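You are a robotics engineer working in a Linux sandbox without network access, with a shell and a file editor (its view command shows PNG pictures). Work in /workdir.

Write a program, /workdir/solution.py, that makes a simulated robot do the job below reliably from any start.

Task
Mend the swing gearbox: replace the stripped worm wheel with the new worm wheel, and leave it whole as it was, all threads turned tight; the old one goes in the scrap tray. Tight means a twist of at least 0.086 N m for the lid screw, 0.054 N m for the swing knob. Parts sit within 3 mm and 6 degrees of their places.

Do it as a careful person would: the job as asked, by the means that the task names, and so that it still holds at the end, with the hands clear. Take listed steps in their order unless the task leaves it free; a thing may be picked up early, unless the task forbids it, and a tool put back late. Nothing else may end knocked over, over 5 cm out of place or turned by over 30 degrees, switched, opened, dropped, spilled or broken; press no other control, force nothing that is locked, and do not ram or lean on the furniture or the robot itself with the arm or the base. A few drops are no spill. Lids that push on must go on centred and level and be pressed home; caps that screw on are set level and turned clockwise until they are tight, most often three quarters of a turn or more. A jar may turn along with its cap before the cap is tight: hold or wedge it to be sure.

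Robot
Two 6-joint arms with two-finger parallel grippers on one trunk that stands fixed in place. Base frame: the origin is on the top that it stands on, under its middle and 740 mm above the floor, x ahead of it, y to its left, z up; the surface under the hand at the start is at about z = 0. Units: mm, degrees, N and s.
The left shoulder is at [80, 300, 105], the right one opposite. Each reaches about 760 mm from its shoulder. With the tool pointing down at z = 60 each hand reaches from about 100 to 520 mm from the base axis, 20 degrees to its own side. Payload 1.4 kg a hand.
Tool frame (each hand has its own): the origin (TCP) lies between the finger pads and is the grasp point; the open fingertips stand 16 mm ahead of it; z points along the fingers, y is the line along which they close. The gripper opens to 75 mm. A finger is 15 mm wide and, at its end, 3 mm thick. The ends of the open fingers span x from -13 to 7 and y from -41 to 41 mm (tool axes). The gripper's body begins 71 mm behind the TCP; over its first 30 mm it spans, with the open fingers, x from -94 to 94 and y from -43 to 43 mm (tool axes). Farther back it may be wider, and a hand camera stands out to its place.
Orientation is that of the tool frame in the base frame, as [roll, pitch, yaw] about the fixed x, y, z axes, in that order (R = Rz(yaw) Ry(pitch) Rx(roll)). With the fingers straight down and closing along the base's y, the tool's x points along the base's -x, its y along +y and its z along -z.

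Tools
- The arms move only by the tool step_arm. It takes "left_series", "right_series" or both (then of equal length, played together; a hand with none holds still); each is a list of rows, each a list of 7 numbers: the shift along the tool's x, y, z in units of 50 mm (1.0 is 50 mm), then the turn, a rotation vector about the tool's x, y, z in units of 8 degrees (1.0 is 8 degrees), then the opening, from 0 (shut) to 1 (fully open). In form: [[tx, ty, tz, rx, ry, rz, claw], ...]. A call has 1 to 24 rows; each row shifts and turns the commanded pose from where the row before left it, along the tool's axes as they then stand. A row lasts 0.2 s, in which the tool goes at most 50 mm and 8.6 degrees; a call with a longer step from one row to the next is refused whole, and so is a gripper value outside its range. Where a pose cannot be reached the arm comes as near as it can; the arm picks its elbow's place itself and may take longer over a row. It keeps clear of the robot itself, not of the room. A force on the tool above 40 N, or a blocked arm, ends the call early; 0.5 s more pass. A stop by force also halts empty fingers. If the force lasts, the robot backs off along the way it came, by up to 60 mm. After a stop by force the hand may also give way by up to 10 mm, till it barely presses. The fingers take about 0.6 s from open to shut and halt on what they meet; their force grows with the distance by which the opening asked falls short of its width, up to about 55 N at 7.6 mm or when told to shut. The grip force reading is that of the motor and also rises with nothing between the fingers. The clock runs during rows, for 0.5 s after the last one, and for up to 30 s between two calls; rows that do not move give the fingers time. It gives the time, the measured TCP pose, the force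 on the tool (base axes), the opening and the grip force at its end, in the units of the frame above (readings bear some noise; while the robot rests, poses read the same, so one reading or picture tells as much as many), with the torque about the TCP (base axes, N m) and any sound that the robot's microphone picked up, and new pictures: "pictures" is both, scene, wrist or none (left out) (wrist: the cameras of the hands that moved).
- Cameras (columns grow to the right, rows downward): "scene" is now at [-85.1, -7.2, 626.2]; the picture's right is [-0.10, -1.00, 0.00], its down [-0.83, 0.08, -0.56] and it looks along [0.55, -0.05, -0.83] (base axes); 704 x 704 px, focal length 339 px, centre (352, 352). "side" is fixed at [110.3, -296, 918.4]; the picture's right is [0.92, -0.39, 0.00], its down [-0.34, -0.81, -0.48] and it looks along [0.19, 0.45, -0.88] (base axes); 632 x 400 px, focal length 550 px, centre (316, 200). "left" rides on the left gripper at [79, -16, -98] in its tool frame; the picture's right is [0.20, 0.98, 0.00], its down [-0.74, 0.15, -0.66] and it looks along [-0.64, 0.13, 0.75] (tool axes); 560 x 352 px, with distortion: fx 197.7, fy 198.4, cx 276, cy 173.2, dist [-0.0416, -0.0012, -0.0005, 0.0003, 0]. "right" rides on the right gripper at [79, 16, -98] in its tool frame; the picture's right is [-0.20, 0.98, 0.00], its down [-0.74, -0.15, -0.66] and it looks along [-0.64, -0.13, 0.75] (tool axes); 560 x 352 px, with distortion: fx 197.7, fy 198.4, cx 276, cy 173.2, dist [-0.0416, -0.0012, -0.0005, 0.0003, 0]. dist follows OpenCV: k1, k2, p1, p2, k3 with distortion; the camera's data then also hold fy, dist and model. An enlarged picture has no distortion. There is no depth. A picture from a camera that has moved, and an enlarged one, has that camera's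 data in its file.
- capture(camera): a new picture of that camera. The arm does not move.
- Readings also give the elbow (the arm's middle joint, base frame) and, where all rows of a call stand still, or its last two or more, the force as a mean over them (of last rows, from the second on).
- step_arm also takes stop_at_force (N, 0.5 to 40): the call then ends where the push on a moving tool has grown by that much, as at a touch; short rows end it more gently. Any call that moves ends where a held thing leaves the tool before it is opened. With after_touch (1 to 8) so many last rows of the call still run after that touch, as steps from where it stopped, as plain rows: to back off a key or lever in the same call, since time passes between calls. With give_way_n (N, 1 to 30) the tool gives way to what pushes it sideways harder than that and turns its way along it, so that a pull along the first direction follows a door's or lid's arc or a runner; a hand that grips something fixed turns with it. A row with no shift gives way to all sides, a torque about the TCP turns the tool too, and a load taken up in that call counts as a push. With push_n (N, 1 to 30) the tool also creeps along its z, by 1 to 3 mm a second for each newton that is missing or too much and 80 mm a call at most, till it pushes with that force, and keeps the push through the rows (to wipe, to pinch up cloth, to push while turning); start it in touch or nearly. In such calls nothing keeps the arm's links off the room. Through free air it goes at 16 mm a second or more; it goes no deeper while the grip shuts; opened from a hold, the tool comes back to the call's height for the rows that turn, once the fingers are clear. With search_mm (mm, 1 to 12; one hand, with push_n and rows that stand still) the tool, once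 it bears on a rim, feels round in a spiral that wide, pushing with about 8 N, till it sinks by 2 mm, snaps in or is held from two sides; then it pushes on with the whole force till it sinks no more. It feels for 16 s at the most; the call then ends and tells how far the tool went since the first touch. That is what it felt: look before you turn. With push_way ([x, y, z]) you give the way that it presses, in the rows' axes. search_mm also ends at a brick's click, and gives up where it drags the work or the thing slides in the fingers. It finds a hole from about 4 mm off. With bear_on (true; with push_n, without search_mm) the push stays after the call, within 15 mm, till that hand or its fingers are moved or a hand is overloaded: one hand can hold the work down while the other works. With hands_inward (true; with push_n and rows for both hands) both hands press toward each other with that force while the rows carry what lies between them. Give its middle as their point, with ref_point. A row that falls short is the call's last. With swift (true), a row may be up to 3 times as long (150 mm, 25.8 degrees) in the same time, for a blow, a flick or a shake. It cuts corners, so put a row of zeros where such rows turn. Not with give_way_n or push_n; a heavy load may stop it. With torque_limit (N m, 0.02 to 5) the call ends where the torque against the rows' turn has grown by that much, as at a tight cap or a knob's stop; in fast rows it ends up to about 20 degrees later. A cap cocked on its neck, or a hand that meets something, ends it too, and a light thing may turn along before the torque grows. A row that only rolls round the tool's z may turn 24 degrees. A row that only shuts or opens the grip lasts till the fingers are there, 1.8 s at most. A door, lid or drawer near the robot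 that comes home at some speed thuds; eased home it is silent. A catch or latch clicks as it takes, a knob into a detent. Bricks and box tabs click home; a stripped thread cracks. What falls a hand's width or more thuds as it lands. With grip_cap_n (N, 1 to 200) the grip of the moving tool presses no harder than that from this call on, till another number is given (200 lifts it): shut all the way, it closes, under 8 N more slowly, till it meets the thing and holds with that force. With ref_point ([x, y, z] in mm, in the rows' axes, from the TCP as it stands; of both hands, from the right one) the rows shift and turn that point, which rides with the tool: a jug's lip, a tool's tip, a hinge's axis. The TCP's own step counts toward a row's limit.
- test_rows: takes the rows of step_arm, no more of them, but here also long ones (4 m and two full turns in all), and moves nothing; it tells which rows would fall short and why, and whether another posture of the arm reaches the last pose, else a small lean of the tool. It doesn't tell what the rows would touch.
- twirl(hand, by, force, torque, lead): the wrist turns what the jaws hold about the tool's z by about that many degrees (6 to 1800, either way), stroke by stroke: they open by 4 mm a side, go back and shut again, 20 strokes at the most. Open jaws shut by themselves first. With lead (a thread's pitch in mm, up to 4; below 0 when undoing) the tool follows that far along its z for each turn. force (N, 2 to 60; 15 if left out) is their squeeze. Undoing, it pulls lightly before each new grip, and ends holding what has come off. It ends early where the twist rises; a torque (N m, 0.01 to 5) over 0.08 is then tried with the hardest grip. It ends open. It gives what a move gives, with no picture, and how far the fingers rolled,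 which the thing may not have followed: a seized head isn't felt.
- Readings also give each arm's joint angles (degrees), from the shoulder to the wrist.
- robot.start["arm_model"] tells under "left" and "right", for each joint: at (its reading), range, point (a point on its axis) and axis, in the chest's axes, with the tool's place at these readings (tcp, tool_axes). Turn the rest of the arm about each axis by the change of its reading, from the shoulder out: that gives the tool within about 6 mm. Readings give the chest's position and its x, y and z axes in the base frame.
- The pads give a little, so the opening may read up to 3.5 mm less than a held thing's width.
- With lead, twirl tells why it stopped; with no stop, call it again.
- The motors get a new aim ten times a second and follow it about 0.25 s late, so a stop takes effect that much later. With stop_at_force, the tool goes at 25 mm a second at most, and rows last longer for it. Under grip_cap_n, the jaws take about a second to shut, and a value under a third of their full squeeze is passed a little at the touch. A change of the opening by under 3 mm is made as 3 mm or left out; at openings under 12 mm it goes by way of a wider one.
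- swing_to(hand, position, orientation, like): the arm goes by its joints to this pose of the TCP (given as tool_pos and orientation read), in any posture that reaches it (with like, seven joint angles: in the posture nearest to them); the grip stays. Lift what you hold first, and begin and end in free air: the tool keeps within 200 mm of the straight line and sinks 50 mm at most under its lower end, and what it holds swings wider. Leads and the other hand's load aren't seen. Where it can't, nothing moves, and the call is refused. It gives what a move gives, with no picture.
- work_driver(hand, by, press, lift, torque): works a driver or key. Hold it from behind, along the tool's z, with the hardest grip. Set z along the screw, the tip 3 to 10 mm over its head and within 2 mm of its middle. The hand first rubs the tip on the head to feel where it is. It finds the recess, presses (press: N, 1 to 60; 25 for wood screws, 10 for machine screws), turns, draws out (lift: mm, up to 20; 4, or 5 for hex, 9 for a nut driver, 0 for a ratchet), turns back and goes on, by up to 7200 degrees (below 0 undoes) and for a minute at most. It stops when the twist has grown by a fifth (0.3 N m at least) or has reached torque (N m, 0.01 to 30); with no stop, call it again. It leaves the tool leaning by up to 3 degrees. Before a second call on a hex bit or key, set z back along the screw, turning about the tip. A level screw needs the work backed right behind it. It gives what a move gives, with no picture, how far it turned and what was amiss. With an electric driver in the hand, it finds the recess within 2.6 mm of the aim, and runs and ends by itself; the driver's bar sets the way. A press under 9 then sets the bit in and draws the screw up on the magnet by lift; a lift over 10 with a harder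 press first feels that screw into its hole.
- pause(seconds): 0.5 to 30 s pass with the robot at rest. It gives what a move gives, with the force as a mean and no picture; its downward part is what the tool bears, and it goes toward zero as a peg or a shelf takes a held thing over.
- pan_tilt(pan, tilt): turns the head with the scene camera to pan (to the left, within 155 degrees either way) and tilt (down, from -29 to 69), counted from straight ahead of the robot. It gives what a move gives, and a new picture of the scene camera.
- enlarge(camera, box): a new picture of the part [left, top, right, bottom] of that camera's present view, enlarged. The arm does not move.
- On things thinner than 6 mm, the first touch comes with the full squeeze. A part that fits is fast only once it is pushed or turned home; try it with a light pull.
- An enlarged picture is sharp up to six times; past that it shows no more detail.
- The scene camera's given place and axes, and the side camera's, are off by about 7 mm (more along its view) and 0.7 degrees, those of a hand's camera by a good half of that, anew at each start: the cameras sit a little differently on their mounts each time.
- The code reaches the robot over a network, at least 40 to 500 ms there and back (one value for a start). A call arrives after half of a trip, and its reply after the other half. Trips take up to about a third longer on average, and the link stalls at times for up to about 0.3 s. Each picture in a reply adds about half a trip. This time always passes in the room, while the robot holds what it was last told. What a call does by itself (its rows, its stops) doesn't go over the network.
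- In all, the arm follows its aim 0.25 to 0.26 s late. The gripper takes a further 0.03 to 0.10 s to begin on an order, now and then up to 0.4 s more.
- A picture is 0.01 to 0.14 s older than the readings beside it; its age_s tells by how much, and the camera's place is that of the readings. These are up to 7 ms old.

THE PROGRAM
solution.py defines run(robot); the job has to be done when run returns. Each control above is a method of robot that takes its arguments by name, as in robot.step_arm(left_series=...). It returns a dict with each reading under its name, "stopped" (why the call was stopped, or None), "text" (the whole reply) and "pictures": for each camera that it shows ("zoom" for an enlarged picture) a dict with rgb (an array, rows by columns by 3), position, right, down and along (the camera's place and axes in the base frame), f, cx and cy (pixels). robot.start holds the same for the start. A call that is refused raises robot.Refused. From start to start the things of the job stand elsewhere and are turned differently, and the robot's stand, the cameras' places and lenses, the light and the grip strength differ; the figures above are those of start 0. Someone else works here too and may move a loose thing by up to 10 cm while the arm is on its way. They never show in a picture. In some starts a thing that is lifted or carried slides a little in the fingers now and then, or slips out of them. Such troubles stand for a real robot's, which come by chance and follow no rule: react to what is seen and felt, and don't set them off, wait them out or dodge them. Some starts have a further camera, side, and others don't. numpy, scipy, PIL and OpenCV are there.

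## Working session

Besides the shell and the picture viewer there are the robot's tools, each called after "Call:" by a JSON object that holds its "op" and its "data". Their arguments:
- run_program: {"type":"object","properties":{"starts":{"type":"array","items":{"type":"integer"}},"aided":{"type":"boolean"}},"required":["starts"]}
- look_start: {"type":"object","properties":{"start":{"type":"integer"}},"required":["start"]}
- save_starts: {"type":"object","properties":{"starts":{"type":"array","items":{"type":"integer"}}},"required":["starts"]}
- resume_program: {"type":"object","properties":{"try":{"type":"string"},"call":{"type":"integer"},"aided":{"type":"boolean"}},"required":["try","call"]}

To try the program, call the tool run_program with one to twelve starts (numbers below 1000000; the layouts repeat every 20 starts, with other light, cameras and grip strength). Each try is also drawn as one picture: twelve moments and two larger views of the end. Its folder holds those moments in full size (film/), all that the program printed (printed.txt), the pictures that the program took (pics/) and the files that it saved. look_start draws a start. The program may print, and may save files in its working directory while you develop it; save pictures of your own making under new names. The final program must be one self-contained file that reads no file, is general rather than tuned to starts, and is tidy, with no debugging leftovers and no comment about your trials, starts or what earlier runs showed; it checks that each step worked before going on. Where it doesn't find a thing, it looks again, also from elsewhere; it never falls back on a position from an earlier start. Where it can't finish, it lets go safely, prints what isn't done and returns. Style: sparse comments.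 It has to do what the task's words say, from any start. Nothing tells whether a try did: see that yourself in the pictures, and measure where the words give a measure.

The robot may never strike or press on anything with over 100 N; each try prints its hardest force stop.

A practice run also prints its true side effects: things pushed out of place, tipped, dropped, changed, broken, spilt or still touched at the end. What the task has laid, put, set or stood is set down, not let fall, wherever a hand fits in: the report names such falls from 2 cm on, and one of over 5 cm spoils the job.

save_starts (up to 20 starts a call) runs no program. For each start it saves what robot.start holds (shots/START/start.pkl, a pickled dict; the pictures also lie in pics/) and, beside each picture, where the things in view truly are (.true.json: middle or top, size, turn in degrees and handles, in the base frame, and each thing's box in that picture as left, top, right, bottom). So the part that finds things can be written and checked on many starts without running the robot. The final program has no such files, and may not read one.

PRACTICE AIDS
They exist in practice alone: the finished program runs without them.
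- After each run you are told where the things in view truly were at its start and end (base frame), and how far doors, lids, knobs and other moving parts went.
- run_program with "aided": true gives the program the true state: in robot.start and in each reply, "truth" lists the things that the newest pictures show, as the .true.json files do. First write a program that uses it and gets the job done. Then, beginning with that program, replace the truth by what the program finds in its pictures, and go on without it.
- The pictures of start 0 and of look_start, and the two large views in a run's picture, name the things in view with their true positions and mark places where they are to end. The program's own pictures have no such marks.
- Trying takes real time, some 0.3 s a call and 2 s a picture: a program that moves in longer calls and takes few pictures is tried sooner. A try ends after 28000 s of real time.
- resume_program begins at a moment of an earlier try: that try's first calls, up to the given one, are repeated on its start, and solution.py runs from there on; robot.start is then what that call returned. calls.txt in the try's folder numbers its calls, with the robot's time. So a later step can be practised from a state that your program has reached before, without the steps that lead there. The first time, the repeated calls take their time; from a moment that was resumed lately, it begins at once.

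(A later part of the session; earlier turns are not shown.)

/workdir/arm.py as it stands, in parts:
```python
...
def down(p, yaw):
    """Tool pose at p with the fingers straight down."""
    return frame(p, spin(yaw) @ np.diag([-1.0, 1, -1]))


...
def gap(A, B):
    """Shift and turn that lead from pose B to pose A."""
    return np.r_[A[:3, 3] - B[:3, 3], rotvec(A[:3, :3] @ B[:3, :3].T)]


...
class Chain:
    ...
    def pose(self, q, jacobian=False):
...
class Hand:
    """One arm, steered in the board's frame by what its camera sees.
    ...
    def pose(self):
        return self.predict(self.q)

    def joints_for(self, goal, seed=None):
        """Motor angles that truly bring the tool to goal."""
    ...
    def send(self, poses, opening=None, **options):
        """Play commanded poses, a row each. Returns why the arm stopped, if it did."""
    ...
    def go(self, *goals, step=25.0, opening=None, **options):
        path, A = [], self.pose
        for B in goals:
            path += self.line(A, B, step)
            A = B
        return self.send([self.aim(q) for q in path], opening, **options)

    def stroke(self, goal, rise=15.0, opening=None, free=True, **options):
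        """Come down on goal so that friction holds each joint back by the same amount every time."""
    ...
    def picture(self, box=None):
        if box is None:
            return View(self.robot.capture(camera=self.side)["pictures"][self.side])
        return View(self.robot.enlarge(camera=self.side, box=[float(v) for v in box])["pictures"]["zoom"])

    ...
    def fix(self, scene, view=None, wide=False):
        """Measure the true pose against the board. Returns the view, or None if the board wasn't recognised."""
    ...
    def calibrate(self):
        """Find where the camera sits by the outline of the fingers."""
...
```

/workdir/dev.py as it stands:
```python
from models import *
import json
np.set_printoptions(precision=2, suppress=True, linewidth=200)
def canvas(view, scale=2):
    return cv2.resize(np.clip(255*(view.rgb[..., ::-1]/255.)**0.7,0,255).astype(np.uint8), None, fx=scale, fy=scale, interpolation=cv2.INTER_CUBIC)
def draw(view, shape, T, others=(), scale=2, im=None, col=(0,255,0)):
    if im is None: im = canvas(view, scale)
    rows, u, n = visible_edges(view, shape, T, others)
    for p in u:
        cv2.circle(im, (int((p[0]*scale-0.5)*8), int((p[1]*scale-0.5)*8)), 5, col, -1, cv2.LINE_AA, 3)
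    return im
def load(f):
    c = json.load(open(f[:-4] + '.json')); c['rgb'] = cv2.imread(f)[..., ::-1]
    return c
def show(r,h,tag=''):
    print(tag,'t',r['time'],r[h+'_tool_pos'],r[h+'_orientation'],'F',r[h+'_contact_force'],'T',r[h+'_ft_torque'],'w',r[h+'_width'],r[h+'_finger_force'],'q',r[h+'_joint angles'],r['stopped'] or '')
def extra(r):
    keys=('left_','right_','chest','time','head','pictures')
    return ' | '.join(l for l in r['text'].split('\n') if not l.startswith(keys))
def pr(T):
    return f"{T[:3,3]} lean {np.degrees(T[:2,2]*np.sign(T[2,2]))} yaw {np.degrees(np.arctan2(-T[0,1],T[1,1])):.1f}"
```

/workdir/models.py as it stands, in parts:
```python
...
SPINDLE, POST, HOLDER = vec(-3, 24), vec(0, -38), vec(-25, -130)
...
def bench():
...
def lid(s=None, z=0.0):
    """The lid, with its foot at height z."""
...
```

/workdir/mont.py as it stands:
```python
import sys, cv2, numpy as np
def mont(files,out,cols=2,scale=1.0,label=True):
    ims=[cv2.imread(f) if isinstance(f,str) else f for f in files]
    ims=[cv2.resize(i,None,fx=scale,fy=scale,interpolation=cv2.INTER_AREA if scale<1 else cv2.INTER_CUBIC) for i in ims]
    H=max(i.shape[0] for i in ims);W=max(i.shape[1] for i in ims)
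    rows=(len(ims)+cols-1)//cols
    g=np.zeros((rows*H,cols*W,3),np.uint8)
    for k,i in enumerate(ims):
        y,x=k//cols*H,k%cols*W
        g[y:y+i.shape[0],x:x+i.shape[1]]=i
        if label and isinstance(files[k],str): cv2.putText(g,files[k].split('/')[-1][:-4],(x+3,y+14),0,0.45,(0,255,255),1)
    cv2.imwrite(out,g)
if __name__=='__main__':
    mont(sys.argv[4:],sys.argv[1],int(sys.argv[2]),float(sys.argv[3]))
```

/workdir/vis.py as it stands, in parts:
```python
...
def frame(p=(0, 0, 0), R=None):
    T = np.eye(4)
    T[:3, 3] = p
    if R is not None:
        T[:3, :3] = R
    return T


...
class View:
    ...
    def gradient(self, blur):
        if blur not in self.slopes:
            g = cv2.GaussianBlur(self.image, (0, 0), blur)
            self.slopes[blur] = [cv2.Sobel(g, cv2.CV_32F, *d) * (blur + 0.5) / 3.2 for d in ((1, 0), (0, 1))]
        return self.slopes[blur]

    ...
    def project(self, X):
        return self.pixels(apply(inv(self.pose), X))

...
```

View /tmp/m1.png

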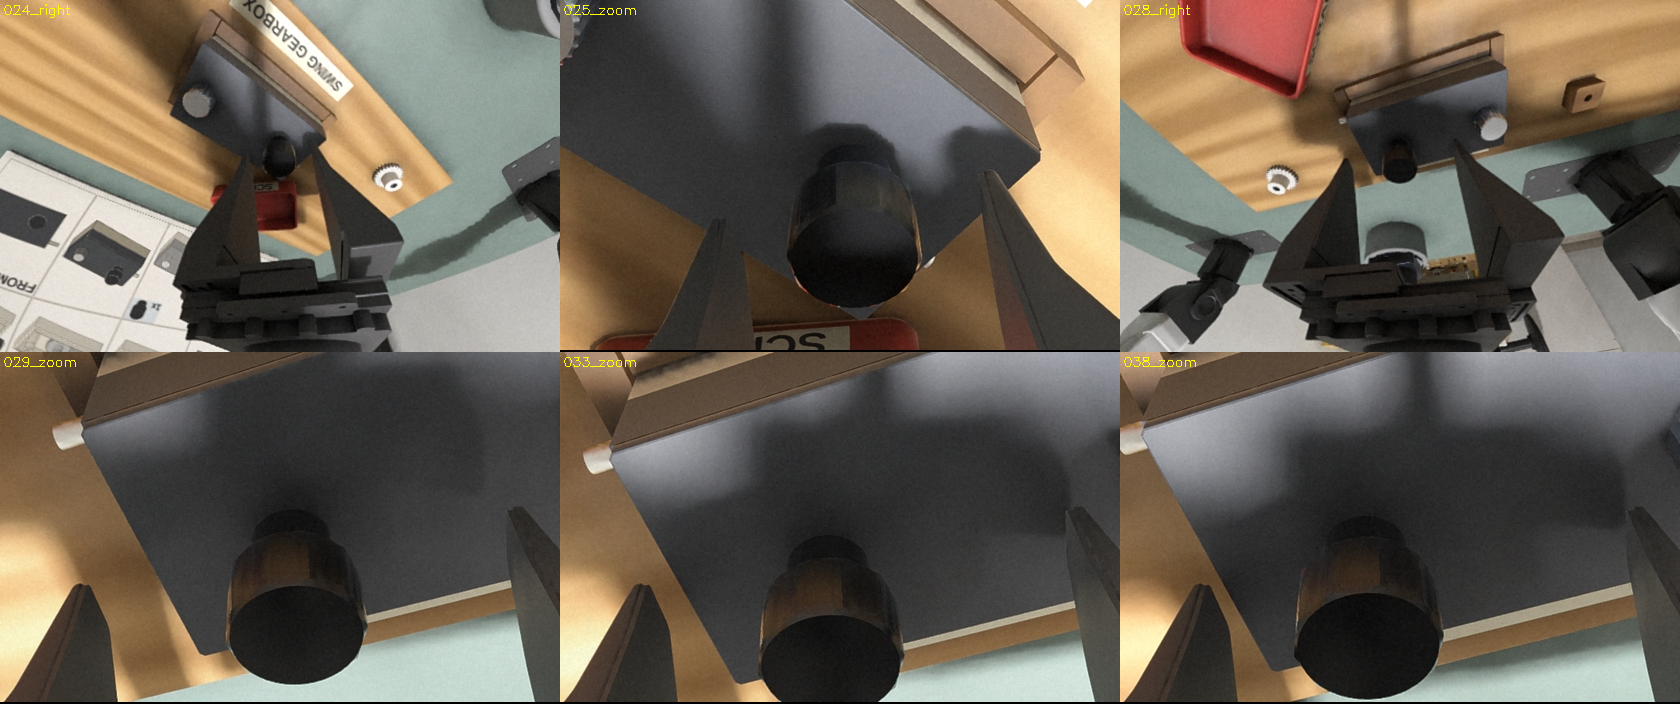

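View /workdir/runs/010_start7/film.png

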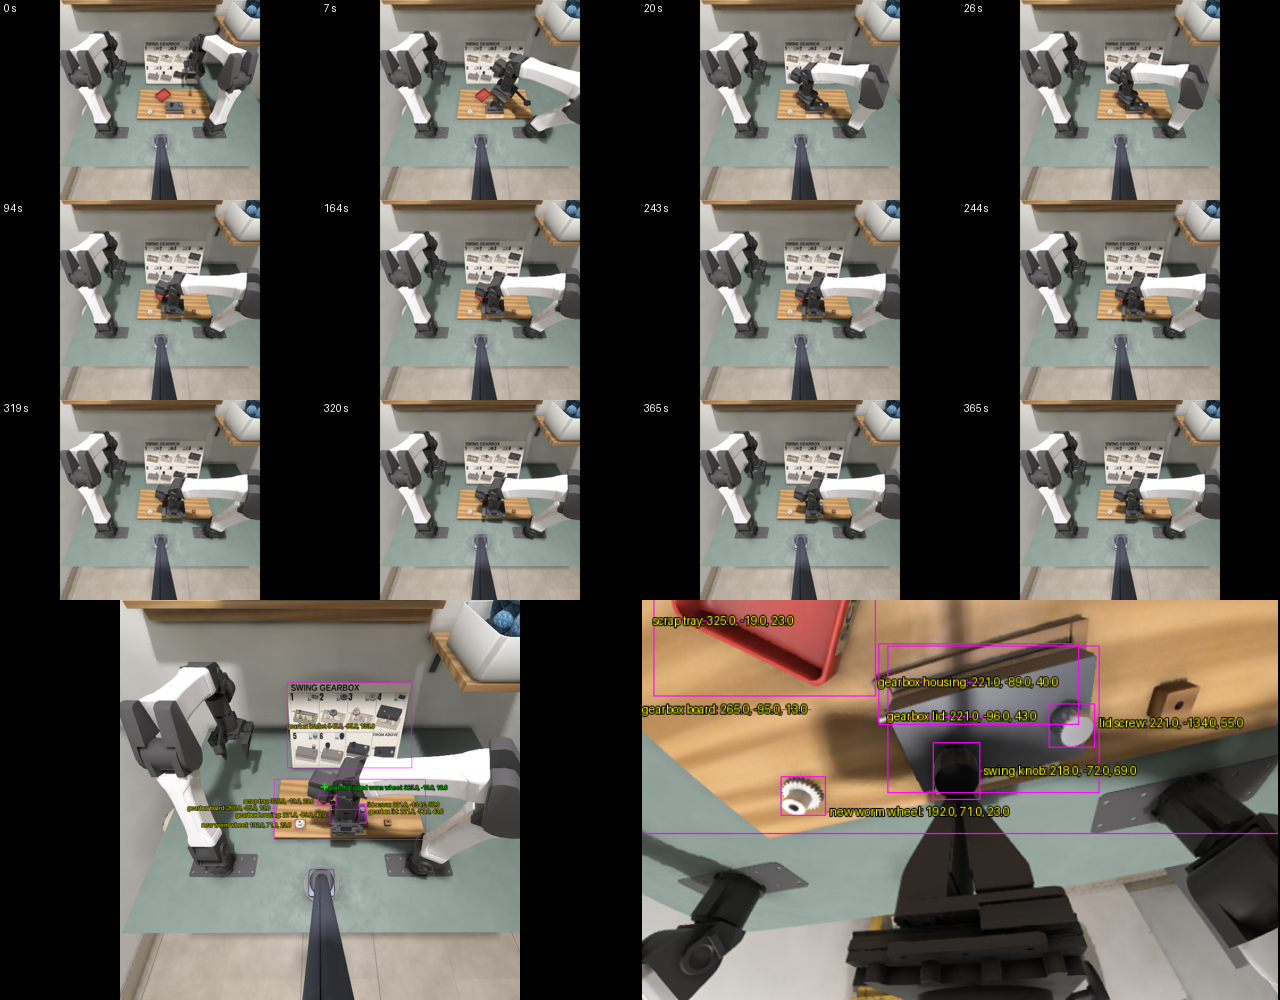

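```bash
cd /workdir && cat > solution.py <<'EOF'
import sys, pickle
sys.path.insert(0,'/workdir')
from arm import *
from dev import *
DB=np.radians([0.35,1.25,0.65,0.45,0.55,0.65]); BIAS=np.radians([0,-0.25,-0.1,0,-0.1,0])
def align(H,S,goal,tol=0.5,n=5,**k):
    for i in range(n):
        H.stroke(goal,**k); pred=H.pose; v=H.fix(S); e=gap(goal,H.pose)
        if np.linalg.norm(e[:2])<tol and abs(e[2])<1.5: break
    print('  align',i,'err',e[:3],np.degrees(e[3:]),round(H.share,2))
def arc(H,xy,z0,z1,y0,y1,**k):
    n=int(np.ceil(abs(y1-y0)/7.0)); q=H.q; path=[]
    for i in range(n+1):
        q=H.joints_for(down((*xy,z0+(z1-z0)*i/n),y0+(y1-y0)*i/n),q); path.append(q)
    path=np.array(path); v=np.gradient(path,axis=0)
    cmd=path+BIAS+DB*np.clip(v/np.radians(0.15),-1,1)
    return H.send([H.chain.pose(c) for c in cmd[1:]],**k)
def tr(robot,name):
    t=[t for t in robot.capture(camera='right')['truth'] if name in t['name'] or 'housing' in t['name']]
    return [(x['name'][-7:],x['centre'],x['yaw'],x['tilt']) for x in t]
def run(robot):
    r=robot.start
    G=np.array([t['centre'] for t in r['truth'] if t['name']=='gearbox lid'][0])*[1,1,0]
    H=Hand(robot,'right',frame(G)); h='right'
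    S=lid(bench(),32.5)
    H.go(down((0,-80,130),50)); H.fix(S,wide=True)
    H.calibrate(); H.fix(S)
    H.go(down((*SPINDLE,120),130),opening=45); H.fix(S)
    H.go(down((*SPINDLE,120),50),opening=45); H.fix(S)
    H.go(down((*SPINDLE,120),-30),opening=45); H.fix(S)
    z=83
    align(H,S,down((*SPINDLE,z),-30),n=3,tol=0.7,rise=18)
    print(tr(robot,'knob'))
    for k in range(10):
        H.send([H.command],0,grip_cap_n=25); H.fix(S); print('grip',pr(H.pose),H.width,H.reply[h+'_finger_force'])
        st=arc(H,SPINDLE,z,z+0.4,-30,130); H.fix(S); print('turn',pr(H.pose),H.width,H.reply[h+'_contact_force'],H.reply[h+'_ft_torque'],st,extra(H.reply))
        print(tr(robot,'knob'))
        H.send([H.command],45); H.fix(S); print('open',pr(H.pose))
        z+=0.4
        arc(H,SPINDLE,z,z,130,-30); H.fix(S); print('back',pr(H.pose))
    H.picture((206,100,346,188))
EOF
```

```text
(no output)
```

Call:
{"op": "run_program", "data": {"starts": [7], "aided": true}}

```text
start 7: the program ran to its end; ended at 185 s after 109 calls; force stops 0; side effects: none; picture: runs/011_start7/film.png
truly, at the start (base frame, mm): new worm wheel middle [192.0, 71.0, 23.0], turned -81.0 degrees; gearbox lid middle [220.0, -95.0, 43.0], turned -90.0 degrees; lid screw middle [220.0, -133.0, 55.0], turned -90.0 degrees; swing knob middle [217.0, -71.0, 69.0], turned -90.0 degrees; scrap top [325.0, -19.0, 16.0], turned -46.0 degrees; gearbox leaflet middle [545.0, -95.0, 133.0], turned -90.0 degrees; gearbox board middle [265.0, -95.0, 13.0], turned -90.0 degrees; gearbox housing middle [220.0, -88.0, 40.0], turned -90.0 degrees; scrap tray middle [325.0, -19.0, 23.0], turned -46.0 degrees
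truly, at the end (base frame, mm): new worm wheel middle [192.0, 71.0, 23.0], turned -80.0 degrees; gearbox lid middle [219.0, -95.0, 43.0], turned -90.0 degrees; lid screw middle [219.0, -133.0, 55.0], turned -90.0 degrees; swing knob middle [216.0, -71.0, 73.0], turned 62.0 degrees; scrap top [325.0, -19.0, 16.0], turned -46.0 degrees; gearbox housing middle [219.0, -88.0, 40.0], turned -90.0 degrees; gearbox board middle [265.0, -95.0, 13.0], turned -90.0 degrees; scrap tray middle [325.0, -19.0, 23.0], turned -46.0 degrees; gearbox leaflet middle [545.0, -95.0, 133.0], turned -90.0 degrees
 [-2.47 23.79 88.39] lean [-0.38 -0.41] yaw 128.9 21.9 [2.7, 4.2, 1.7] [-0.11, -0.02, -0.05] None right joints allow a turn about the tool's z of: [200.0, -40.0]
[('ng knob', [216.0, -71.0, 71.0], -14.0, 1), ('housing', [220.0, -88.0, 40.0], -90.0, 1)]
open [-2.38 23.68 88.55] lean [-0.34 -0.31] yaw 129.9
back [-3.76 25.6  88.19] lean [-0.45 -0.6 ] yaw -29.1
grip [-4.22 25.38 88.05] lean [-0.6  -0.48] yaw -29.7 21.4 21.4
turn [-2.61 23.86 88.99] lean [-0.37 -0.23] yaw 129.0 21.4 [2.7, 4.4, 1.6] [-0.14, 0.03, -0.07] None right joints allow a turn about the tool's z of: [200.0, -40.0]
[('ng knob', [216.0, -71.0, 72.0], 144.0, 1), ('housing', [220.0, -88.0, 40.0], -90.0, 1)]
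open [-2.62 23.69 89.23] lean [-0.33 -0.14] yaw 129.8
back [-4.15 26.89 89.17] lean [-0.49 -0.58] yaw -29.0
grip [-4.54 25.29 88.47] lean [-0.42 -0.27] yaw -29.7 21.9 22.6
turn [-2.45 23.76 89.49] lean [-0.52 -0.32] yaw 129.5 21.9 [3.6, 4.3, 2.9] [-0.09, -0.03, -0.05] None right joints allow a turn about the tool's z of: [200.0, -40.0]
[('ng knob', [216.0, -71.0, 72.0], -57.0, 1), ('housing', [219.0, -88.0, 40.0], -90.0, 1)]
open [-2.99 23.85 89.69] lean [-0.44 -0.25] yaw 129.9
back [-4.04 25.1  89.31] lean [-0.66 -0.55] yaw -29.2
grip [-4.22 25.29 89.18] lean [-0.77 -0.4 ] yaw -29.8 22.1 23.1
turn [-3.   24.08 90.37] lean [-0.62 -0.24] yaw 129.1 22.0 [3.9, 3.8, 2.2] [-0.14, 0.12, -0.08] None right joints allow a turn about the tool's z of: [200.0, -40.0]
[('ng knob', [215.0, -71.0, 73.0], 103.0, 1), ('housing', [219.0, -88.0, 40.0], -90.0, 1)]
open [-2.95 23.99 90.61] lean [-0.51 -0.18] yaw 130.1
back [-2.71 24.92 89.01] lean [-0.71 -0.4 ] yaw -29.1
grip [-3.23 24.6  89.02] lean [-0.81 -0.25] yaw -30.1 21.4 22.4
turn [-3.31 25.15 89.7 ] lean [-0.28 -0.13] yaw 129.1 21.4 [3.0, 4.7, 1.9] [-0.08, 0.02, -0.07] None right joints allow a turn about the tool's z of: [200.0, -40.0]
[('ng knob', [216.0, -71.0, 73.0], -98.0, 1), ('housing', [219.0, -88.0, 40.0], -90.0, 1)]
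open [-3.33 24.6  89.64] lean [-0.16 -0.01] yaw 129.8
back [-2.5  26.15 89.17] lean [-0.49 -0.52] yaw -29.5
grip [-3.22 24.51 88.63] lean [-0.21 -0.15] yaw -30.2 21.8 22.9
turn [-3.46 25.14 89.5 ] lean [-0.38 -0.19] yaw 128.9 21.8 [3.4, 5.3, 1.9] [-0.09, 0.0, -0.07] None right joints allow a turn about the tool's z of: [200.0, -40.0]
[('ng knob', [216.0, -71.0, 73.0], 62.0, 1), ('housing', [219.0, -88.0, 40.0], -90.0, 1)]
open [-3.55 24.88 89.71] lean [-0.3  -0.17] yaw 129.7
back [-3.32 25.91 89.54] lean [-0.54 -0.52] yaw -29.0
```

```bash
cd /workdir && cut -c1-130 runs/011_start7/printed.txt | head -36
```

```text
calib [(array([-2.71,  2.69,  1.18]), 0.89), (array([-2.71,  2.67,  1.24]), 0.9)]
  align 1 err [-0.33 -0.19  0.72] [ 0.24 -0.04 -0.1 ] 0.87
[('ng knob', [217.0, -71.0, 69.0], -90.0, 0), ('housing', [220.0, -88.0, 40.0], -90.0, 0)]
grip [-2.94 23.87 80.61] lean [0.11 0.17] yaw -29.9 22.0 22.4
turn [-3.38 25.16 80.81] lean [-0.24 -0.08] yaw 128.7 22.0 [3.8, 5.5, -1.1] [-0.01, 0.0, -0.06] None right joints allow a turn abo
[('ng knob', [218.0, -71.0, 70.0], 69.0, 0), ('housing', [220.0, -88.0, 40.0], -90.0, 0)]
open [-3.12 25.01 83.38] lean [-0.24 -0.51] yaw 130.0
back [-5.19 24.55 86.27] lean [-0.16 -0.85] yaw -28.8
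grip [-4.92 25.04 86.09] lean [-0.29 -0.78] yaw -29.5 21.8 22.4
turn [-2.96 23.42 85.46] lean [-0.   -0.25] yaw 128.9 21.8 [3.1, 3.7, 2.4] [-0.09, 0.08, -0.08] None right joints allow a turn abo
[('ng knob', [216.0, -71.0, 70.0], -131.0, 1), ('housing', [220.0, -88.0, 40.0], -90.0, 0)]
open [-2.06 23.69 85.57] lean [-0.09 -0.32] yaw 129.8
back [-4.18 25.42 87.55] lean [-0.19 -0.84] yaw -29.0
grip [-3.95 25.16 87.18] lean [-0.27 -0.69] yaw -29.7 21.6 20.5
turn [-2.66 24.04 87.47] lean [-0.22 -0.39] yaw 129.1 21.4 [3.4, 4.8, 2.3] [-0.11, 0.04, -0.06] None right joints allow a turn abo
[('ng knob', [216.0, -72.0, 70.0], 28.0, 1), ('housing', [220.0, -88.0, 40.0], -90.0, 0)]
open [-2.33 24.11 87.53] lean [-0.14 -0.37] yaw 130.0
back [-4.29 25.13 87.87] lean [-0.44 -0.85] yaw -29.0
grip [-4.39 25.32 87.7 ] lean [-0.54 -0.73] yaw -29.8 22.1 22.5
turn [-2.37 23.52 88.8 ] lean [-0.51 -0.44] yaw 129.2 22.0 [2.4, 5.1, 2.4] [-0.16, 0.04, -0.07] None right joints allow a turn abo
[('ng knob', [216.0, -71.0, 71.0], -173.0, 1), ('housing', [220.0, -88.0, 40.0], -90.0, 1)]
open [-2.31 23.39 89.2 ] lean [-0.42 -0.33] yaw 129.8
back [-3.93 25.27 87.51] lean [-0.37 -0.48] yaw -29.1
grip [-4.48 24.98 87.62] lean [-0.65 -0.56] yaw -29.7 21.9 22.8
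turn [-2.47 23.79 88.39] lean [-0.38 -0.41] yaw 128.9 21.9 [2.7, 4.2, 1.7] [-0.11, -0.02, -0.05] None right joints allow a turn ab
[('ng knob', [216.0, -71.0, 71.0], -14.0, 1), ('housing', [220.0, -88.0, 40.0], -90.0, 1)]
open [-2.38 23.68 88.55] lean [-0.34 -0.31] yaw 129.9
back [-3.76 25.6  88.19] lean [-0.45 -0.6 ] yaw -29.1
grip [-4.22 25.38 88.05] lean [-0.6  -0.48] yaw -29.7 21.4 21.4
turn [-2.61 23.86 88.99] lean [-0.37 -0.23] yaw 129.0 21.4 [2.7, 4.4, 1.6] [-0.14, 0.03, -0.07] None right joints allow a turn abo
[('ng knob', [216.0, -71.0, 72.0], 144.0, 1), ('housing', [220.0, -88.0, 40.0], -90.0, 1)]
open [-2.62 23.69 89.23] lean [-0.33 -0.14] yaw 129.8
back [-4.15 26.89 89.17] lean [-0.49 -0.58] yaw -29.0
grip [-4.54 25.29 88.47] lean [-0.42 -0.27] yaw -29.7 21.9 22.6
turn [-2.45 23.76 89.49] lean [-0.52 -0.32] yaw 129.5 21.9 [3.6, 4.3, 2.9] [-0.09, -0.03, -0.05] None right joints allow a turn ab
[('ng knob', [216.0, -71.0, 72.0], -57.0, 1), ('housing', [219.0, -88.0, 40.0], -90.0, 1)]
```

```bash
cd /workdir && cat >> dev.py <<'EOF'
import pickle, os
class Counted:
    """dev wrapper: counts calls for checkpoints"""
    def __init__(self, robot, n=0):
        self._r=robot; self.n=n; self.start=robot.start; self.Refused=robot.Refused
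    def __getattr__(self, k):
        if k.startswith('_'): raise AttributeError(k)
        f=getattr(self._r,k)
        def g(**a):
            self.n+=1
            return f(**a)
        return g
    def __getstate__(self): return {'n':self.n,'start':self.start}
    def __setstate__(self,d): self.__dict__.update(d)
def ckpt(robot,name,obj):
    pickle.dump((robot,obj),open(f'ck_{name}.pkl','wb')); print(f'[ckpt {name} call {robot.n}]')
def restore(real,path):
    robot,obj=pickle.load(open('/workdir/runs/'+path,'rb')); robot._r=real; robot.Refused=real.Refused
    return robot,obj
EOF
cat > ex.py <<'EOF'
from arm import *
from dev import *
DB=np.radians([0.35,1.25,0.65,0.45,0.55,0.65]); BIAS=np.radians([0,-0.25,-0.1,0,-0.1,0])
def align(H,S,goal,tol=0.5,n=5,**k):
    for i in range(n):
        H.stroke(goal,**k); pred=H.pose; v=H.fix(S); e=gap(goal,H.pose)
        if np.linalg.norm(e[:2])<tol and abs(e[2])<1.5: break
    print('  align',i,'err',e[:3],np.degrees(e[3:]),round(H.share,2))
def arc(H,xy,z0,z1,y0,y1,**k):
    n=int(np.ceil(abs(y1-y0)/7.0)); q=H.q; path=[]
    for i in range(n+1):
        q=H.joints_for(down((*xy,z0+(z1-z0)*i/n),y0+(y1-y0)*i/n),q); path.append(q)
    path=np.array(path); v=np.gradient(path,axis=0)
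    cmd=path+BIAS+DB*np.clip(v/np.radians(0.15),-1,1)
    return H.send([H.chain.pose(c) for c in cmd[1:]],**k)
def tr(H,*names,cam=None):
    t=[t for t in H.robot.capture(camera=cam or H.side)['truth'] if any(n in t['name'] for n in names)]
    return [(x['name'][-7:],list(np.array(x['centre'])-H.board[:3,3]),x['yaw'],x['tilt']) for x in t].__repr__().replace('np.float64','').replace('.0)','').replace('(','').replace(')','')
def ft(H):
    r=H.reply; h=H.side
    return f"w {H.width} F {r[h+'_contact_force']} T {r[h+'_ft_torque']} {r['stopped'] or ''} "+' '.join(l for l in extra(r).split(' | ') if 'joints allow' not in l)
EOF
cat > solution.py <<'EOF'
import sys
sys.path.insert(0,'/workdir')
from ex import *
def run(robot):
    robot=Counted(robot)
    r=robot.start
    G=np.array([t['centre'] for t in r['truth'] if t['name']=='gearbox lid'][0])*[1,1,0]
    H=Hand(robot,'right',frame(G)); h='right'
    S=lid(bench(),32.5)
    H.go(down((0,-80,130),50)); H.fix(S,wide=True)
    H.calibrate(); H.fix(S)
    H.go(down((*SPINDLE,120),130),opening=45); H.fix(S)
    H.go(down((*SPINDLE,120),-40),opening=45); H.fix(S)
    z=81
    align(H,S,down((*SPINDLE,z),-40),n=3,tol=0.7,rise=18)
    for k in range(20):
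        H.send([H.command],0,grip_cap_n=25)
        arc(H,SPINDLE,z,z+0.5,-40,140); print(k,'turn',pr(H.pose),ft(H))
        print('   ',tr(H,'knob','housing'))
        ckpt(robot,f'k{k}',(H,z))
        H.send([H.command],45)
        z+=0.5 if k<12 else 0
        arc(H,SPINDLE,z,z,140,-40)
EOF
```

```text
(no output)
```

Call:
{"op": "run_program", "data": {"starts": [7], "aided": true}}

```text
start 7: the program ran to its end; ended at 370 s after 156 calls; force stops 0; side effects: none; picture: runs/012_start7/film.png
truly, at the start (base frame, mm): new worm wheel middle [192.0, 71.0, 23.0], turned -81.0 degrees; gearbox lid middle [220.0, -95.0, 43.0], turned -90.0 degrees; lid screw middle [220.0, -133.0, 55.0], turned -90.0 degrees; swing knob middle [217.0, -71.0, 69.0], turned -90.0 degrees; scrap top [325.0, -19.0, 16.0], turned -46.0 degrees; gearbox leaflet middle [545.0, -95.0, 133.0], turned -90.0 degrees; gearbox board middle [265.0, -95.0, 13.0], turned -90.0 degrees; gearbox housing middle [220.0, -88.0, 40.0], turned -90.0 degrees; scrap tray middle [325.0, -19.0, 23.0], turned -46.0 degrees
truly, at the end (base frame, mm): new worm wheel middle [192.0, 71.0, 23.0], turned -81.0 degrees; gearbox lid middle [220.0, -94.0, 43.0], turned -90.0 degrees; lid screw middle [220.0, -132.0, 55.0], turned -90.0 degrees; swing knob middle [217.0, -70.0, 74.0], turned -90.0 degrees; scrap top [325.0, -19.0, 16.0], turned -46.0 degrees; gearbox housing middle [220.0, -87.0, 40.0], turned -90.0 degrees; gearbox board middle [265.0, -95.0, 13.0], turned -90.0 degrees; scrap tray middle [325.0, -19.0, 23.0], turned -46.0 degrees; gearbox leaflet middle [545.0, -95.0, 133.0], turned -90.0 degrees
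 [-0.1, -0.07, -0.09]  
    ['ng knob', [-3, 23, 72], -93.0, 0, 'housing', [0, 7, 40], -90.0, 0]
[ckpt k7 call 69]
8 turn [-2.65 25.12 88.4 ] lean [-0.13 -0.43] yaw 138.5 w 21.8 F [3.2, 4.6, 1.5] T [-0.1, -0.07, -0.06]  
    ['ng knob', [-2, 24, 73], 86.0, 0, 'housing', [0, 7, 40], -90.0, 0]
[ckpt k8 call 76]
9 turn [-3.81 26.05 89.29] lean [-0.02 -0.38] yaw 139.3 w 21.9 F [3.7, 5.0, 2.1] T [-0.03, -0.06, -0.11]  
    ['ng knob', [-3, 24, 73], -94.0, 0, 'housing', [0, 7, 40], -90.0, 0]
[ckpt k9 call 83]
10 turn [-3.4  25.84 90.03] lean [-0.11 -0.57] yaw 138.6 w 21.9 F [3.3, 5.2, 1.3] T [0.0, -0.06, -0.04]  
    ['ng knob', [-3, 24, 74], 85.0, 0, 'housing', [0, 7, 40], -90.0, 0]
[ckpt k10 call 90]
11 turn [-2.97 25.91 90.63] lean [ 0.04 -0.43] yaw 139.5 w 21.9 F [2.4, 4.5, 1.9] T [0.02, -0.13, -0.08]  
    ['ng knob', [-2, 24, 74], -95.0, 0, 'housing', [1, 7, 40], -90.0, 0]
[ckpt k11 call 97]
12 turn [-3.08 26.12 90.76] lean [ 0.14 -0.39] yaw 138.8 w 21.9 F [3.7, 4.7, 1.1] T [0.0, -0.07, -0.03]  
    ['ng knob', [-3, 25, 75], 85.0, 0, 'housing', [0, 7, 40], -90.0, 0]
[ckpt k12 call 104]
13 turn [-2.15 25.48 90.9 ] lean [ 0.15 -0.01] yaw 139.1 w 21.9 F [4.0, 5.2, 2.0] T [-0.03, -0.01, -0.08]  
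    ['ng knob', [-3, 25, 74], -94.0, 0, 'housing', [0, 8, 40], -90.0, 0]
[ckpt k13 call 111]
14 turn [-3.43 26.54 91.15] lean [ 0.07 -0.33] yaw 138.8 w 21.9 F [2.6, 3.7, 1.7] T [-0.04, -0.08, -0.04]  
    ['ng knob', [-3, 25, 74], 86.0, 0, 'housing', [0, 8, 40], -90.0, 0]
[ckpt k14 call 118]
15 turn [-3.   25.92 91.36] lean [ 0.06 -0.33] yaw 138.7 w 21.8 F [3.0, 3.7, 2.5] T [-0.06, -0.04, -0.05]  
    ['ng knob', [-3, 25, 74], -93.0, 0, 'housing', [0, 8, 40], -90.0, 0]
[ckpt k15 call 125]
16 turn [-2.28 25.4  91.  ] lean [ 0.03 -0.04] yaw 138.6 w 21.8 F [3.6, 5.1, 1.1] T [-0.05, -0.02, -0.09]  
    ['ng knob', [-3, 25, 74], 88.0, 0, 'housing', [0, 8, 40], -90.0, 0]
[ckpt k16 call 132]
17 turn [-3.03 26.23 91.58] lean [ 0.12 -0.12] yaw 138.6 w 21.8 F [4.0, 4.5, 0.9] T [0.06, -0.1, -0.05]  
    ['ng knob', [-3, 25, 74], -92.0, 0, 'housing', [0, 8, 40], -90.0, 0]
[ckpt k17 call 139]
18 turn [-3.15 26.33 92.02] lean [0.17 0.1 ] yaw 138.5 w 21.7 F [3.0, 3.5, 2.7] T [0.07, -0.04, -0.08]  
    ['ng knob', [-3, 25, 74], 88.0, 1, 'housing', [0, 8, 40], -90.0, 0]
[ckpt k18 call 146]
19 turn [-2.69 26.5  91.58] lean [0.28 0.02] yaw 139.4 w 21.7 F [3.9, 5.0, 1.1] T [-0.06, -0.04, -0.05]  
    ['ng knob', [-3, 25, 75], -92.0, 0, 'housing', [0, 8, 40], -90.0, 0]
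[ckpt k19 call 153]
```

```bash
cd /workdir && cat > solution.py <<'EOF'
import sys
sys.path.insert(0,'/workdir')
from ex import *
def snap(H,S,name,pt,half=45):
    v=H.fix(S)
    if v is None: print('nofix',name); v=H.picture(); v.pose=H.pose@H.mount
    u=v.project(vec(*pt)); u=np.clip(u,[half*1.6,half],[560-half*1.6,352-half])
    z=H.picture((u[0]-half*1.6,u[1]-half,u[0]+half*1.6,u[1]+half)); z.pose=v.pose
    pickle.dump((v.rgb,v.pose,v.f,v.c,v.k,z.rgb,inv(v.told)@z.told,z.f,z.c,H.pose,H.width),open(f'snap_{name}.pkl','wb'))
    cv2.imwrite(f'z_{name}.png',z.rgb[...,::-1])
def run(real):
    robot,(H,z)=restore(real,'012_start7/ck_k14.pkl')
    S=lid(bench(),32.5); h='right'
    snap(H,S,'knob_on',(*SPINDLE,72),30)
    H.go(down((*SPINDLE,120),139),step=5); print(pr(H.pose),ft(H),tr(H,'knob','housing'))
    snap(H,S,'knob_up',(*SPINDLE,85),40)
    H.go(down((*SPINDLE,125),60))
    snap(H,S,'knob_up2',(*SPINDLE,85),40)
    P=(50,-110)
    H.go(down((*P,125),60)); H.fix(S)
    align(H,S,down((*P,50),60),n=1,rise=18)
    print(pr(H.pose),tr(H,'knob'))
    snap(H,S,'knob_low',(*P,35),30)
    H.go(down((*P,38),60),step=3); H.fix(S); print(pr(H.pose),ft(H),tr(H,'knob'))
    H.send([H.command],45); print(tr(H,'knob'))
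    H.go(down((*P,110),60)); snap(H,S,'knob_park',(*P,25),30)
    H.go(down((*POST,110),-40)); snap(H,S,'spindle',(*SPINDLE,60),25)
    z=70
    align(H,S,down((*POST,z),-40),n=3,tol=0.7,rise=18,opening=36)
    for k in range(16):
        H.send([H.command],0,grip_cap_n=25)
        arc(H,POST,z,z+0.5,-40,140); print(k,'turn',pr(H.pose),ft(H),tr(H,'screw'))
        ckpt(robot,f's{k}',(H,z))
        H.send([H.command],36)
        z+=0.4 if k<12 else 0
        arc(H,POST,z,z,140,-40)
EOF
```

```text
(no output)
```

Call:
{"op": "resume_program", "data": {"try": "012_start7", "call": 118, "aided": true}}

```text
start 7: the program ran to its end; ended at 576 s after 141 calls; force stops 0; side effects: none; picture: runs/013_start7/film.png
truly, at the start (base frame, mm): new worm wheel middle [192.0, 71.0, 23.0], turned -81.0 degrees; gearbox lid middle [220.0, -95.0, 43.0], turned -90.0 degrees; lid screw middle [220.0, -133.0, 55.0], turned -90.0 degrees; swing knob middle [217.0, -71.0, 69.0], turned -90.0 degrees; scrap top [325.0, -19.0, 16.0], turned -46.0 degrees; gearbox leaflet middle [545.0, -95.0, 133.0], turned -90.0 degrees; gearbox board middle [265.0, -95.0, 13.0], turned -90.0 degrees; gearbox housing middle [220.0, -88.0, 40.0], turned -90.0 degrees; scrap tray middle [325.0, -19.0, 23.0], turned -46.0 degrees
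truly, at the end (base frame, mm): new worm wheel middle [192.0, 71.0, 23.0], turned -80.0 degrees; gearbox lid middle [220.0, -94.0, 43.0], turned -90.0 degrees; lid screw middle [220.0, -133.0, 58.0], turned -110.0 degrees; swing knob middle [270.0, -205.0, 25.0], turned 6.0 degrees; stripped worm wheel middle [216.0, -71.0, 37.0], turned -90.0 degrees; scrap top [325.0, -19.0, 16.0], turned -46.0 degrees; gearbox housing middle [220.0, -88.0, 40.0], turned -90.0 degrees; gearbox board middle [265.0, -95.0, 13.0], turned -90.0 degrees; scrap tray middle [325.0, -19.0, 23.0], turned -46.0 degrees; gearbox leaflet middle [545.0, -95.0, 133.0], turned -90.0 degrees
89.0, 1]
[ckpt s0 call 151]
1 turn [  0.69 -37.3   74.03] lean [0.04 0.06] yaw 138.9 w 15.7 F [2.5, 3.9, 0.5] T [-0.07, -0.09, -0.07]   ['d screw', [0, -38, 56], -90.0, 0]
[ckpt s1 call 158]
2 turn [  0.54 -36.57  75.07] lean [0.12 0.12] yaw 138.6 w 15.6 F [3.1, 2.8, 0.6] T [0.07, -0.1, -0.06]   ['d screw', [0, -37, 57], 91.0, 0]
[ckpt s2 call 165]
3 turn [  0.49 -37.29  74.42] lean [ 0.12 -0.02] yaw 138.7 w 15.6 F [4.1, 3.4, -0.7] T [-0.01, -0.09, -0.08]   ['d screw', [0, -38, 57], -89.0, 0]
[ckpt s3 call 172]
4 turn [  0.35 -36.77  75.14] lean [ 0.07 -0.1 ] yaw 138.7 w 15.6 F [3.1, 2.9, 1.4] T [0.05, -0.13, -0.07]   ['d screw', [0, -38, 57], 91.0, 0]
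[ckpt s4 call 179]
5 turn [  0.22 -36.78  76.96] lean [ 0.13 -0.15] yaw 138.9 w 15.6 F [3.2, 2.2, 0.7] T [0.11, -0.08, -0.09]   ['d screw', [0, -38, 57], -89.0, 0]
[ckpt s5 call 186]
6 turn [  0.24 -36.88  76.24] lean [ 0.14 -0.16] yaw 138.6 w 15.6 F [4.0, 2.4, 1.3] T [0.0, -0.07, -0.06]   ['d screw', [0, -37, 58], 91.0, 0]
[ckpt s6 call 193]
7 turn [  0.35 -37.2   76.47] lean [ 0.13 -0.14] yaw 138.9 w 15.6 F [2.8, 3.5, 0.7] T [-0.03, -0.06, -0.07]   ['d screw', [0, -37, 58], -89.0, 1]
[ckpt s7 call 200]
8 turn [  0.81 -37.2   77.48] lean [-0.03 -0.01] yaw 139.1 w 15.7 F [3.5, 2.9, 0.9] T [0.0, -0.09, -0.07]   ['d screw', [0, -37, 58], 90.0, 0]
[ckpt s8 call 207]
9 turn [  0.81 -37.31  78.19] lean [ 0.04 -0.07] yaw 139.0 w 15.8 F [3.3, 4.0, 0.5] T [0.05, -0.07, -0.07]   ['d screw', [0, -37, 59], -98.0, 0]
[ckpt s9 call 214]
10 turn [ -0.96 -36.45  76.61] lean [ 0.27 -0.66] yaw 138.4 w 15.7 F [3.9, 3.0, 0.3] T [-0.02, -0.08, -0.12]   ['d screw', [0, -38, 58], -110.0, 0]
[ckpt s10 call 221]
11 turn [ -0.49 -36.15  77.82] lean [ 0.19 -0.59] yaw 138.5 w 15.7 F [3.0, 3.3, 0.6] T [-0.01, -0.04, -0.14]   ['d screw', [0, -38, 58], -110.0, 0]
[ckpt s11 call 228]
12 turn [ -0.79 -36.25  78.03] lean [ 0.26 -0.65] yaw 138.6 w 15.7 F [4.5, 3.5, 0.9] T [0.02, -0.03, -0.15]   ['d screw', [0, -38, 58], -110.0, 0]
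[ckpt s12 call 235]
13 turn [ -0.68 -35.75  78.26] lean [ 0.47 -0.56] yaw 138.5 w 15.7 F [4.5, 2.5, -0.1] T [0.01, -0.03, -0.16]   ['d screw', [0, -38, 58], -110.0, 0]
[ckpt s13 call 242]
14 turn [ -0.86 -35.96  78.07] lean [ 0.54 -0.62] yaw 138.6 w 15.7 F [2.9, 3.9, 1.2] T [0.0, -0.09, -0.14]   ['d screw', [0, -38, 58], -110.0, 0]
[ckpt s14 call 249]
15 turn [  0.1  -36.88  78.51] lean [ 0.09 -0.38] yaw 138.6 w 15.7 F [3.9, 3.1, 0.6] T [0.0, -0.04, -0.14]   ['d screw', [0, -37, 59], -110.0, 1]
[ckpt s15 call 256]
```

```bash
cd /workdir && cut -c1-200 runs/013_start7/printed.txt | head -9; python3 mont.py /tmp/m1.png 3 1 runs/013_start7/z_knob_on.png runs/013_start7/z_knob_up.png runs/013_start7/z_knob_up2.png runs/013_start7/z_knob_low.png runs/013_start7/z_knob_park.png runs/013_start7/z_spindle.png
```

```text
[ -1.88  25.68 111.06] lean [0.91 0.84] yaw 140.1 w 21.8 F [-1.9, -3.6, -2.6] T [0.04, -0.07, 0.04]   ['ng knob', [-4, 25, 95], 86.0, 1, 'housing', [0, 8, 40], -90.0, 0]
  align 0 err [ 0.78 -1.78 -0.76] [-0.03 -0.38  0.5 ] 0.92
[  49.22 -108.22   50.76] lean [ 0.38 -0.04] yaw 59.5 ['ng knob', [49, -107, 34], 6.0, 0]
[  50.01 -110.4    41.43] lean [ 0.44 -0.08] yaw 59.7 w 21.9 F [1.2, 1.5, 7.2] T [0.03, -0.09, -0.08]   ['ng knob', [50, -110, 25], 6.0, 0]
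['ng knob', [50, -110, 25], 6.0, 0]
  align 0 err [-0.38 -0.2   0.2 ] [ 0.17 -0.04 -1.1 ] 0.84
0 turn [ -0.44 -36.35  71.29] lean [ 0.36 -0.2 ] yaw 138.8 w 15.6 F [3.2, 3.9, -0.5] T [-0.02, -0.05, -0.06]   ['d screw', [0, -38, 57], 89.0, 1]
[ckpt s0 call 151]
1 turn [  0.69 -37.3   74.03] lean [0.04 0.06] yaw 138.9 w 15.7 F [2.5, 3.9, 0.5] T [-0.07, -0.09, -0.07]   ['d screw', [0, -38, 56], -90.0, 0]
```

View /tmp/m1.png

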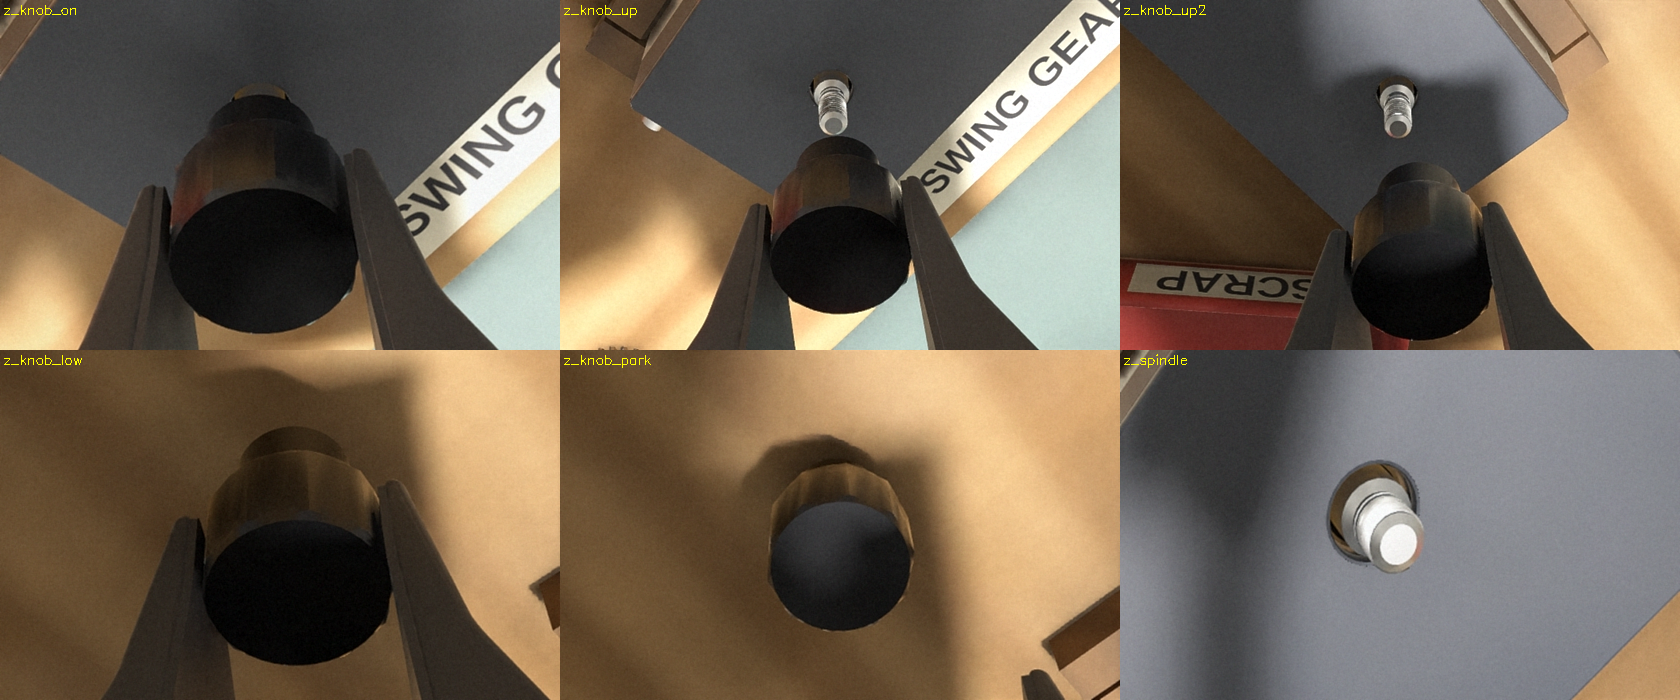

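```bash
cd /workdir && cat >> ex.py <<'EOF'
def snap(H,S,name,pt,half=45):
    v=H.fix(S)
    if v is None: print('nofix',name); v=H.picture(); v.pose=H.pose@H.mount
    u=v.project(vec(*pt)); u=np.clip(u,[half*1.6,half],[560-half*1.6,352-half])
    z=H.picture((u[0]-half*1.6,u[1]-half,u[0]+half*1.6,u[1]+half)); z.pose=v.pose@inv(v.told)@z.told
    v.slopes={}; z.slopes={}
    pickle.dump((v,z,H.pose,H.width,H.mount),open(f'snap_{name}.pkl','wb'))
    cv2.imwrite(f'z_{name}.png',z.rgb[...,::-1])
EOF
cat > solution.py <<'EOF'
import sys
sys.path.insert(0,'/workdir')
from ex import *
def run(real):
    robot,(H,z)=restore(real,'013_start7/ck_s12.pkl')
    S=lid(bench(),32.5); h='right'
    snap(H,S,'screw_on',(*POST,62),25)
    for zz in (82,86,90,94,100,110):
        H.go(down((*POST,zz),139),step=3); print(pr(H.pose),ft(H),tr(H,'screw','housing','lid'))
        if zz in (86,94,110): snap(H,S,f'screw_{zz}',(*POST,zz-25),30)
        if any(t['centre'][2]>45 for t in H.robot.capture(camera='scene')['truth'] if 'housing' in t['name']): break
EOF
```

```text
(no output)
```

Call:
{"op": "resume_program", "data": {"try": "013_start7", "call": 235, "aided": true}}

```text
start 7: the program ran to its end; ended at 532 s after 26 calls; force stops 0; side effects: gb screw is still touched; picture: runs/014_start7/film.png
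truly, at the start (base frame, mm): new worm wheel middle [192.0, 71.0, 23.0], turned -81.0 degrees; gearbox lid middle [220.0, -95.0, 43.0], turned -90.0 degrees; lid screw middle [220.0, -133.0, 55.0], turned -90.0 degrees; swing knob middle [217.0, -71.0, 69.0], turned -90.0 degrees; scrap top [325.0, -19.0, 16.0], turned -46.0 degrees; gearbox leaflet middle [545.0, -95.0, 133.0], turned -90.0 degrees; gearbox board middle [265.0, -95.0, 13.0], turned -90.0 degrees; gearbox housing middle [220.0, -88.0, 40.0], turned -90.0 degrees; scrap tray middle [325.0, -19.0, 23.0], turned -46.0 degrees
truly, at the end (base frame, mm): new worm wheel middle [192.0, 71.0, 23.0], turned -81.0 degrees; gearbox lid middle [219.0, -95.0, 43.0], turned -90.0 degrees; lid screw middle [215.0, -134.0, 78.0], turned 48.0 degrees; swing knob middle [270.0, -205.0, 25.0], turned 6.0 degrees; stripped worm wheel middle [217.0, -70.0, 37.0], turned -90.0 degrees; scrap top [325.0, -19.0, 16.0], turned -46.0 degrees; gearbox housing middle [220.0, -87.0, 40.0], turned -90.0 degrees; gearbox board middle [265.0, -95.0, 13.0], turned -90.0 degrees; scrap tray middle [325.0, -19.0, 23.0], turned -46.0 degrees; gearbox leaflet middle [545.0, -95.0, 133.0], turned -90.0 degrees
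[  2.29 -40.36  79.62] lean [0.11 0.45] yaw 140.8 w 15.8 F [1.2, -0.5, 1.5] T [-0.05, -0.01, 0.07]   ['box lid', [0, 1, 43], -90.0, 0, 'd screw', [-1, -37, 59], 48.0, 1, 'housing', [0, 8, 40], -90.0, 0]
[  1.83 -40.68  79.48] lean [0.42 0.32] yaw 140.5 w 15.8 F [0.5, -0.5, -0.4] T [-0.02, -0.02, 0.06]   ['box lid', [0, 1, 43], -90.0, 0, 'd screw', [-1, -38, 58], 48.0, 1, 'housing', [0, 8, 40], -90.0, 0]
[  1.35 -39.77  81.31] lean [0.58 0.14] yaw 139.6 w 15.8 F [-1.6, -2.1, -3.4] T [0.04, -0.09, -0.03]   ['box lid', [0, 1, 43], -90.0, 0, 'd screw', [-1, -37, 60], 48.0, 1, 'housing', [0, 8, 40], -90.0, 0]
[  1.07 -39.85  84.26] lean [0.71 0.29] yaw 139.6 w 15.8 F [-0.4, -1.0, -2.5] T [0.05, -0.06, -0.04]   ['box lid', [-1, 1, 43], -90.0, 0, 'd screw', [-1, -38, 63], 48.0, 1, 'housing', [0, 8, 40], -90.0, 0]
[ -0.69 -41.79  88.31] lean [1.25 0.67] yaw 139.5 w 15.8 F [-0.8, -0.8, -3.1] T [0.0, -0.09, -0.03]   ['box lid', [-1, 0, 43], -90.0, 0, 'd screw', [-4, -41, 67], 48.0, 2, 'housing', [0, 8, 40], -90.0, 0]
[ -1.53 -40.95  98.64] lean [1.74 0.68] yaw 139.8 w 15.8 F [-0.2, -2.1, -3.3] T [0.03, -0.01, 0.04]   ['box lid', [-1, 0, 43], -90.0, 0, 'd screw', [-5, -39, 78], 48.0, 2, 'housing', [0, 8, 40], -90.0, 0]
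```

```bash
cd /workdir && sed -n '1,3p;113,120p' runs/013_start7/calls.txt; tail -2 runs/013_start7/calls.txt; echo; sed -n '232,238p' runs/014_start7/calls.txt;  sed -n '232,238p' runs/013_start7/calls.txt; python3 mont.py /tmp/m1.png 2 1 runs/014_start7/z_screw_on.png runs/014_start7/z_screw_86.png runs/014_start7/z_screw_94.png runs/014_start7/z_screw_110.png
```

```text
1 2.3 s step_arm
2 2.5 s capture
3 4.6 s step_arm
113 264.2 s step_arm
114 265.5 s step_arm
115 267.7 s step_arm
116 273.2 s step_arm
117 274.5 s step_arm
118 274.7 s capture
119 275.1 s capture
120 275.4 s enlarge
258 574.6 s step_arm
259 575.9 s step_arm

232 509.3 s step_arm
233 514.8 s step_arm
234 516.1 s step_arm
235 516.3 s capture
236 516.7 s capture
237 517.0 s enlarge
238 518.2 s step_arm
232 509.4 s step_arm
233 514.9 s step_arm
234 516.2 s step_arm
235 516.4 s capture
236 517.6 s step_arm
237 523.2 s step_arm
238 524.5 s step_arm
```

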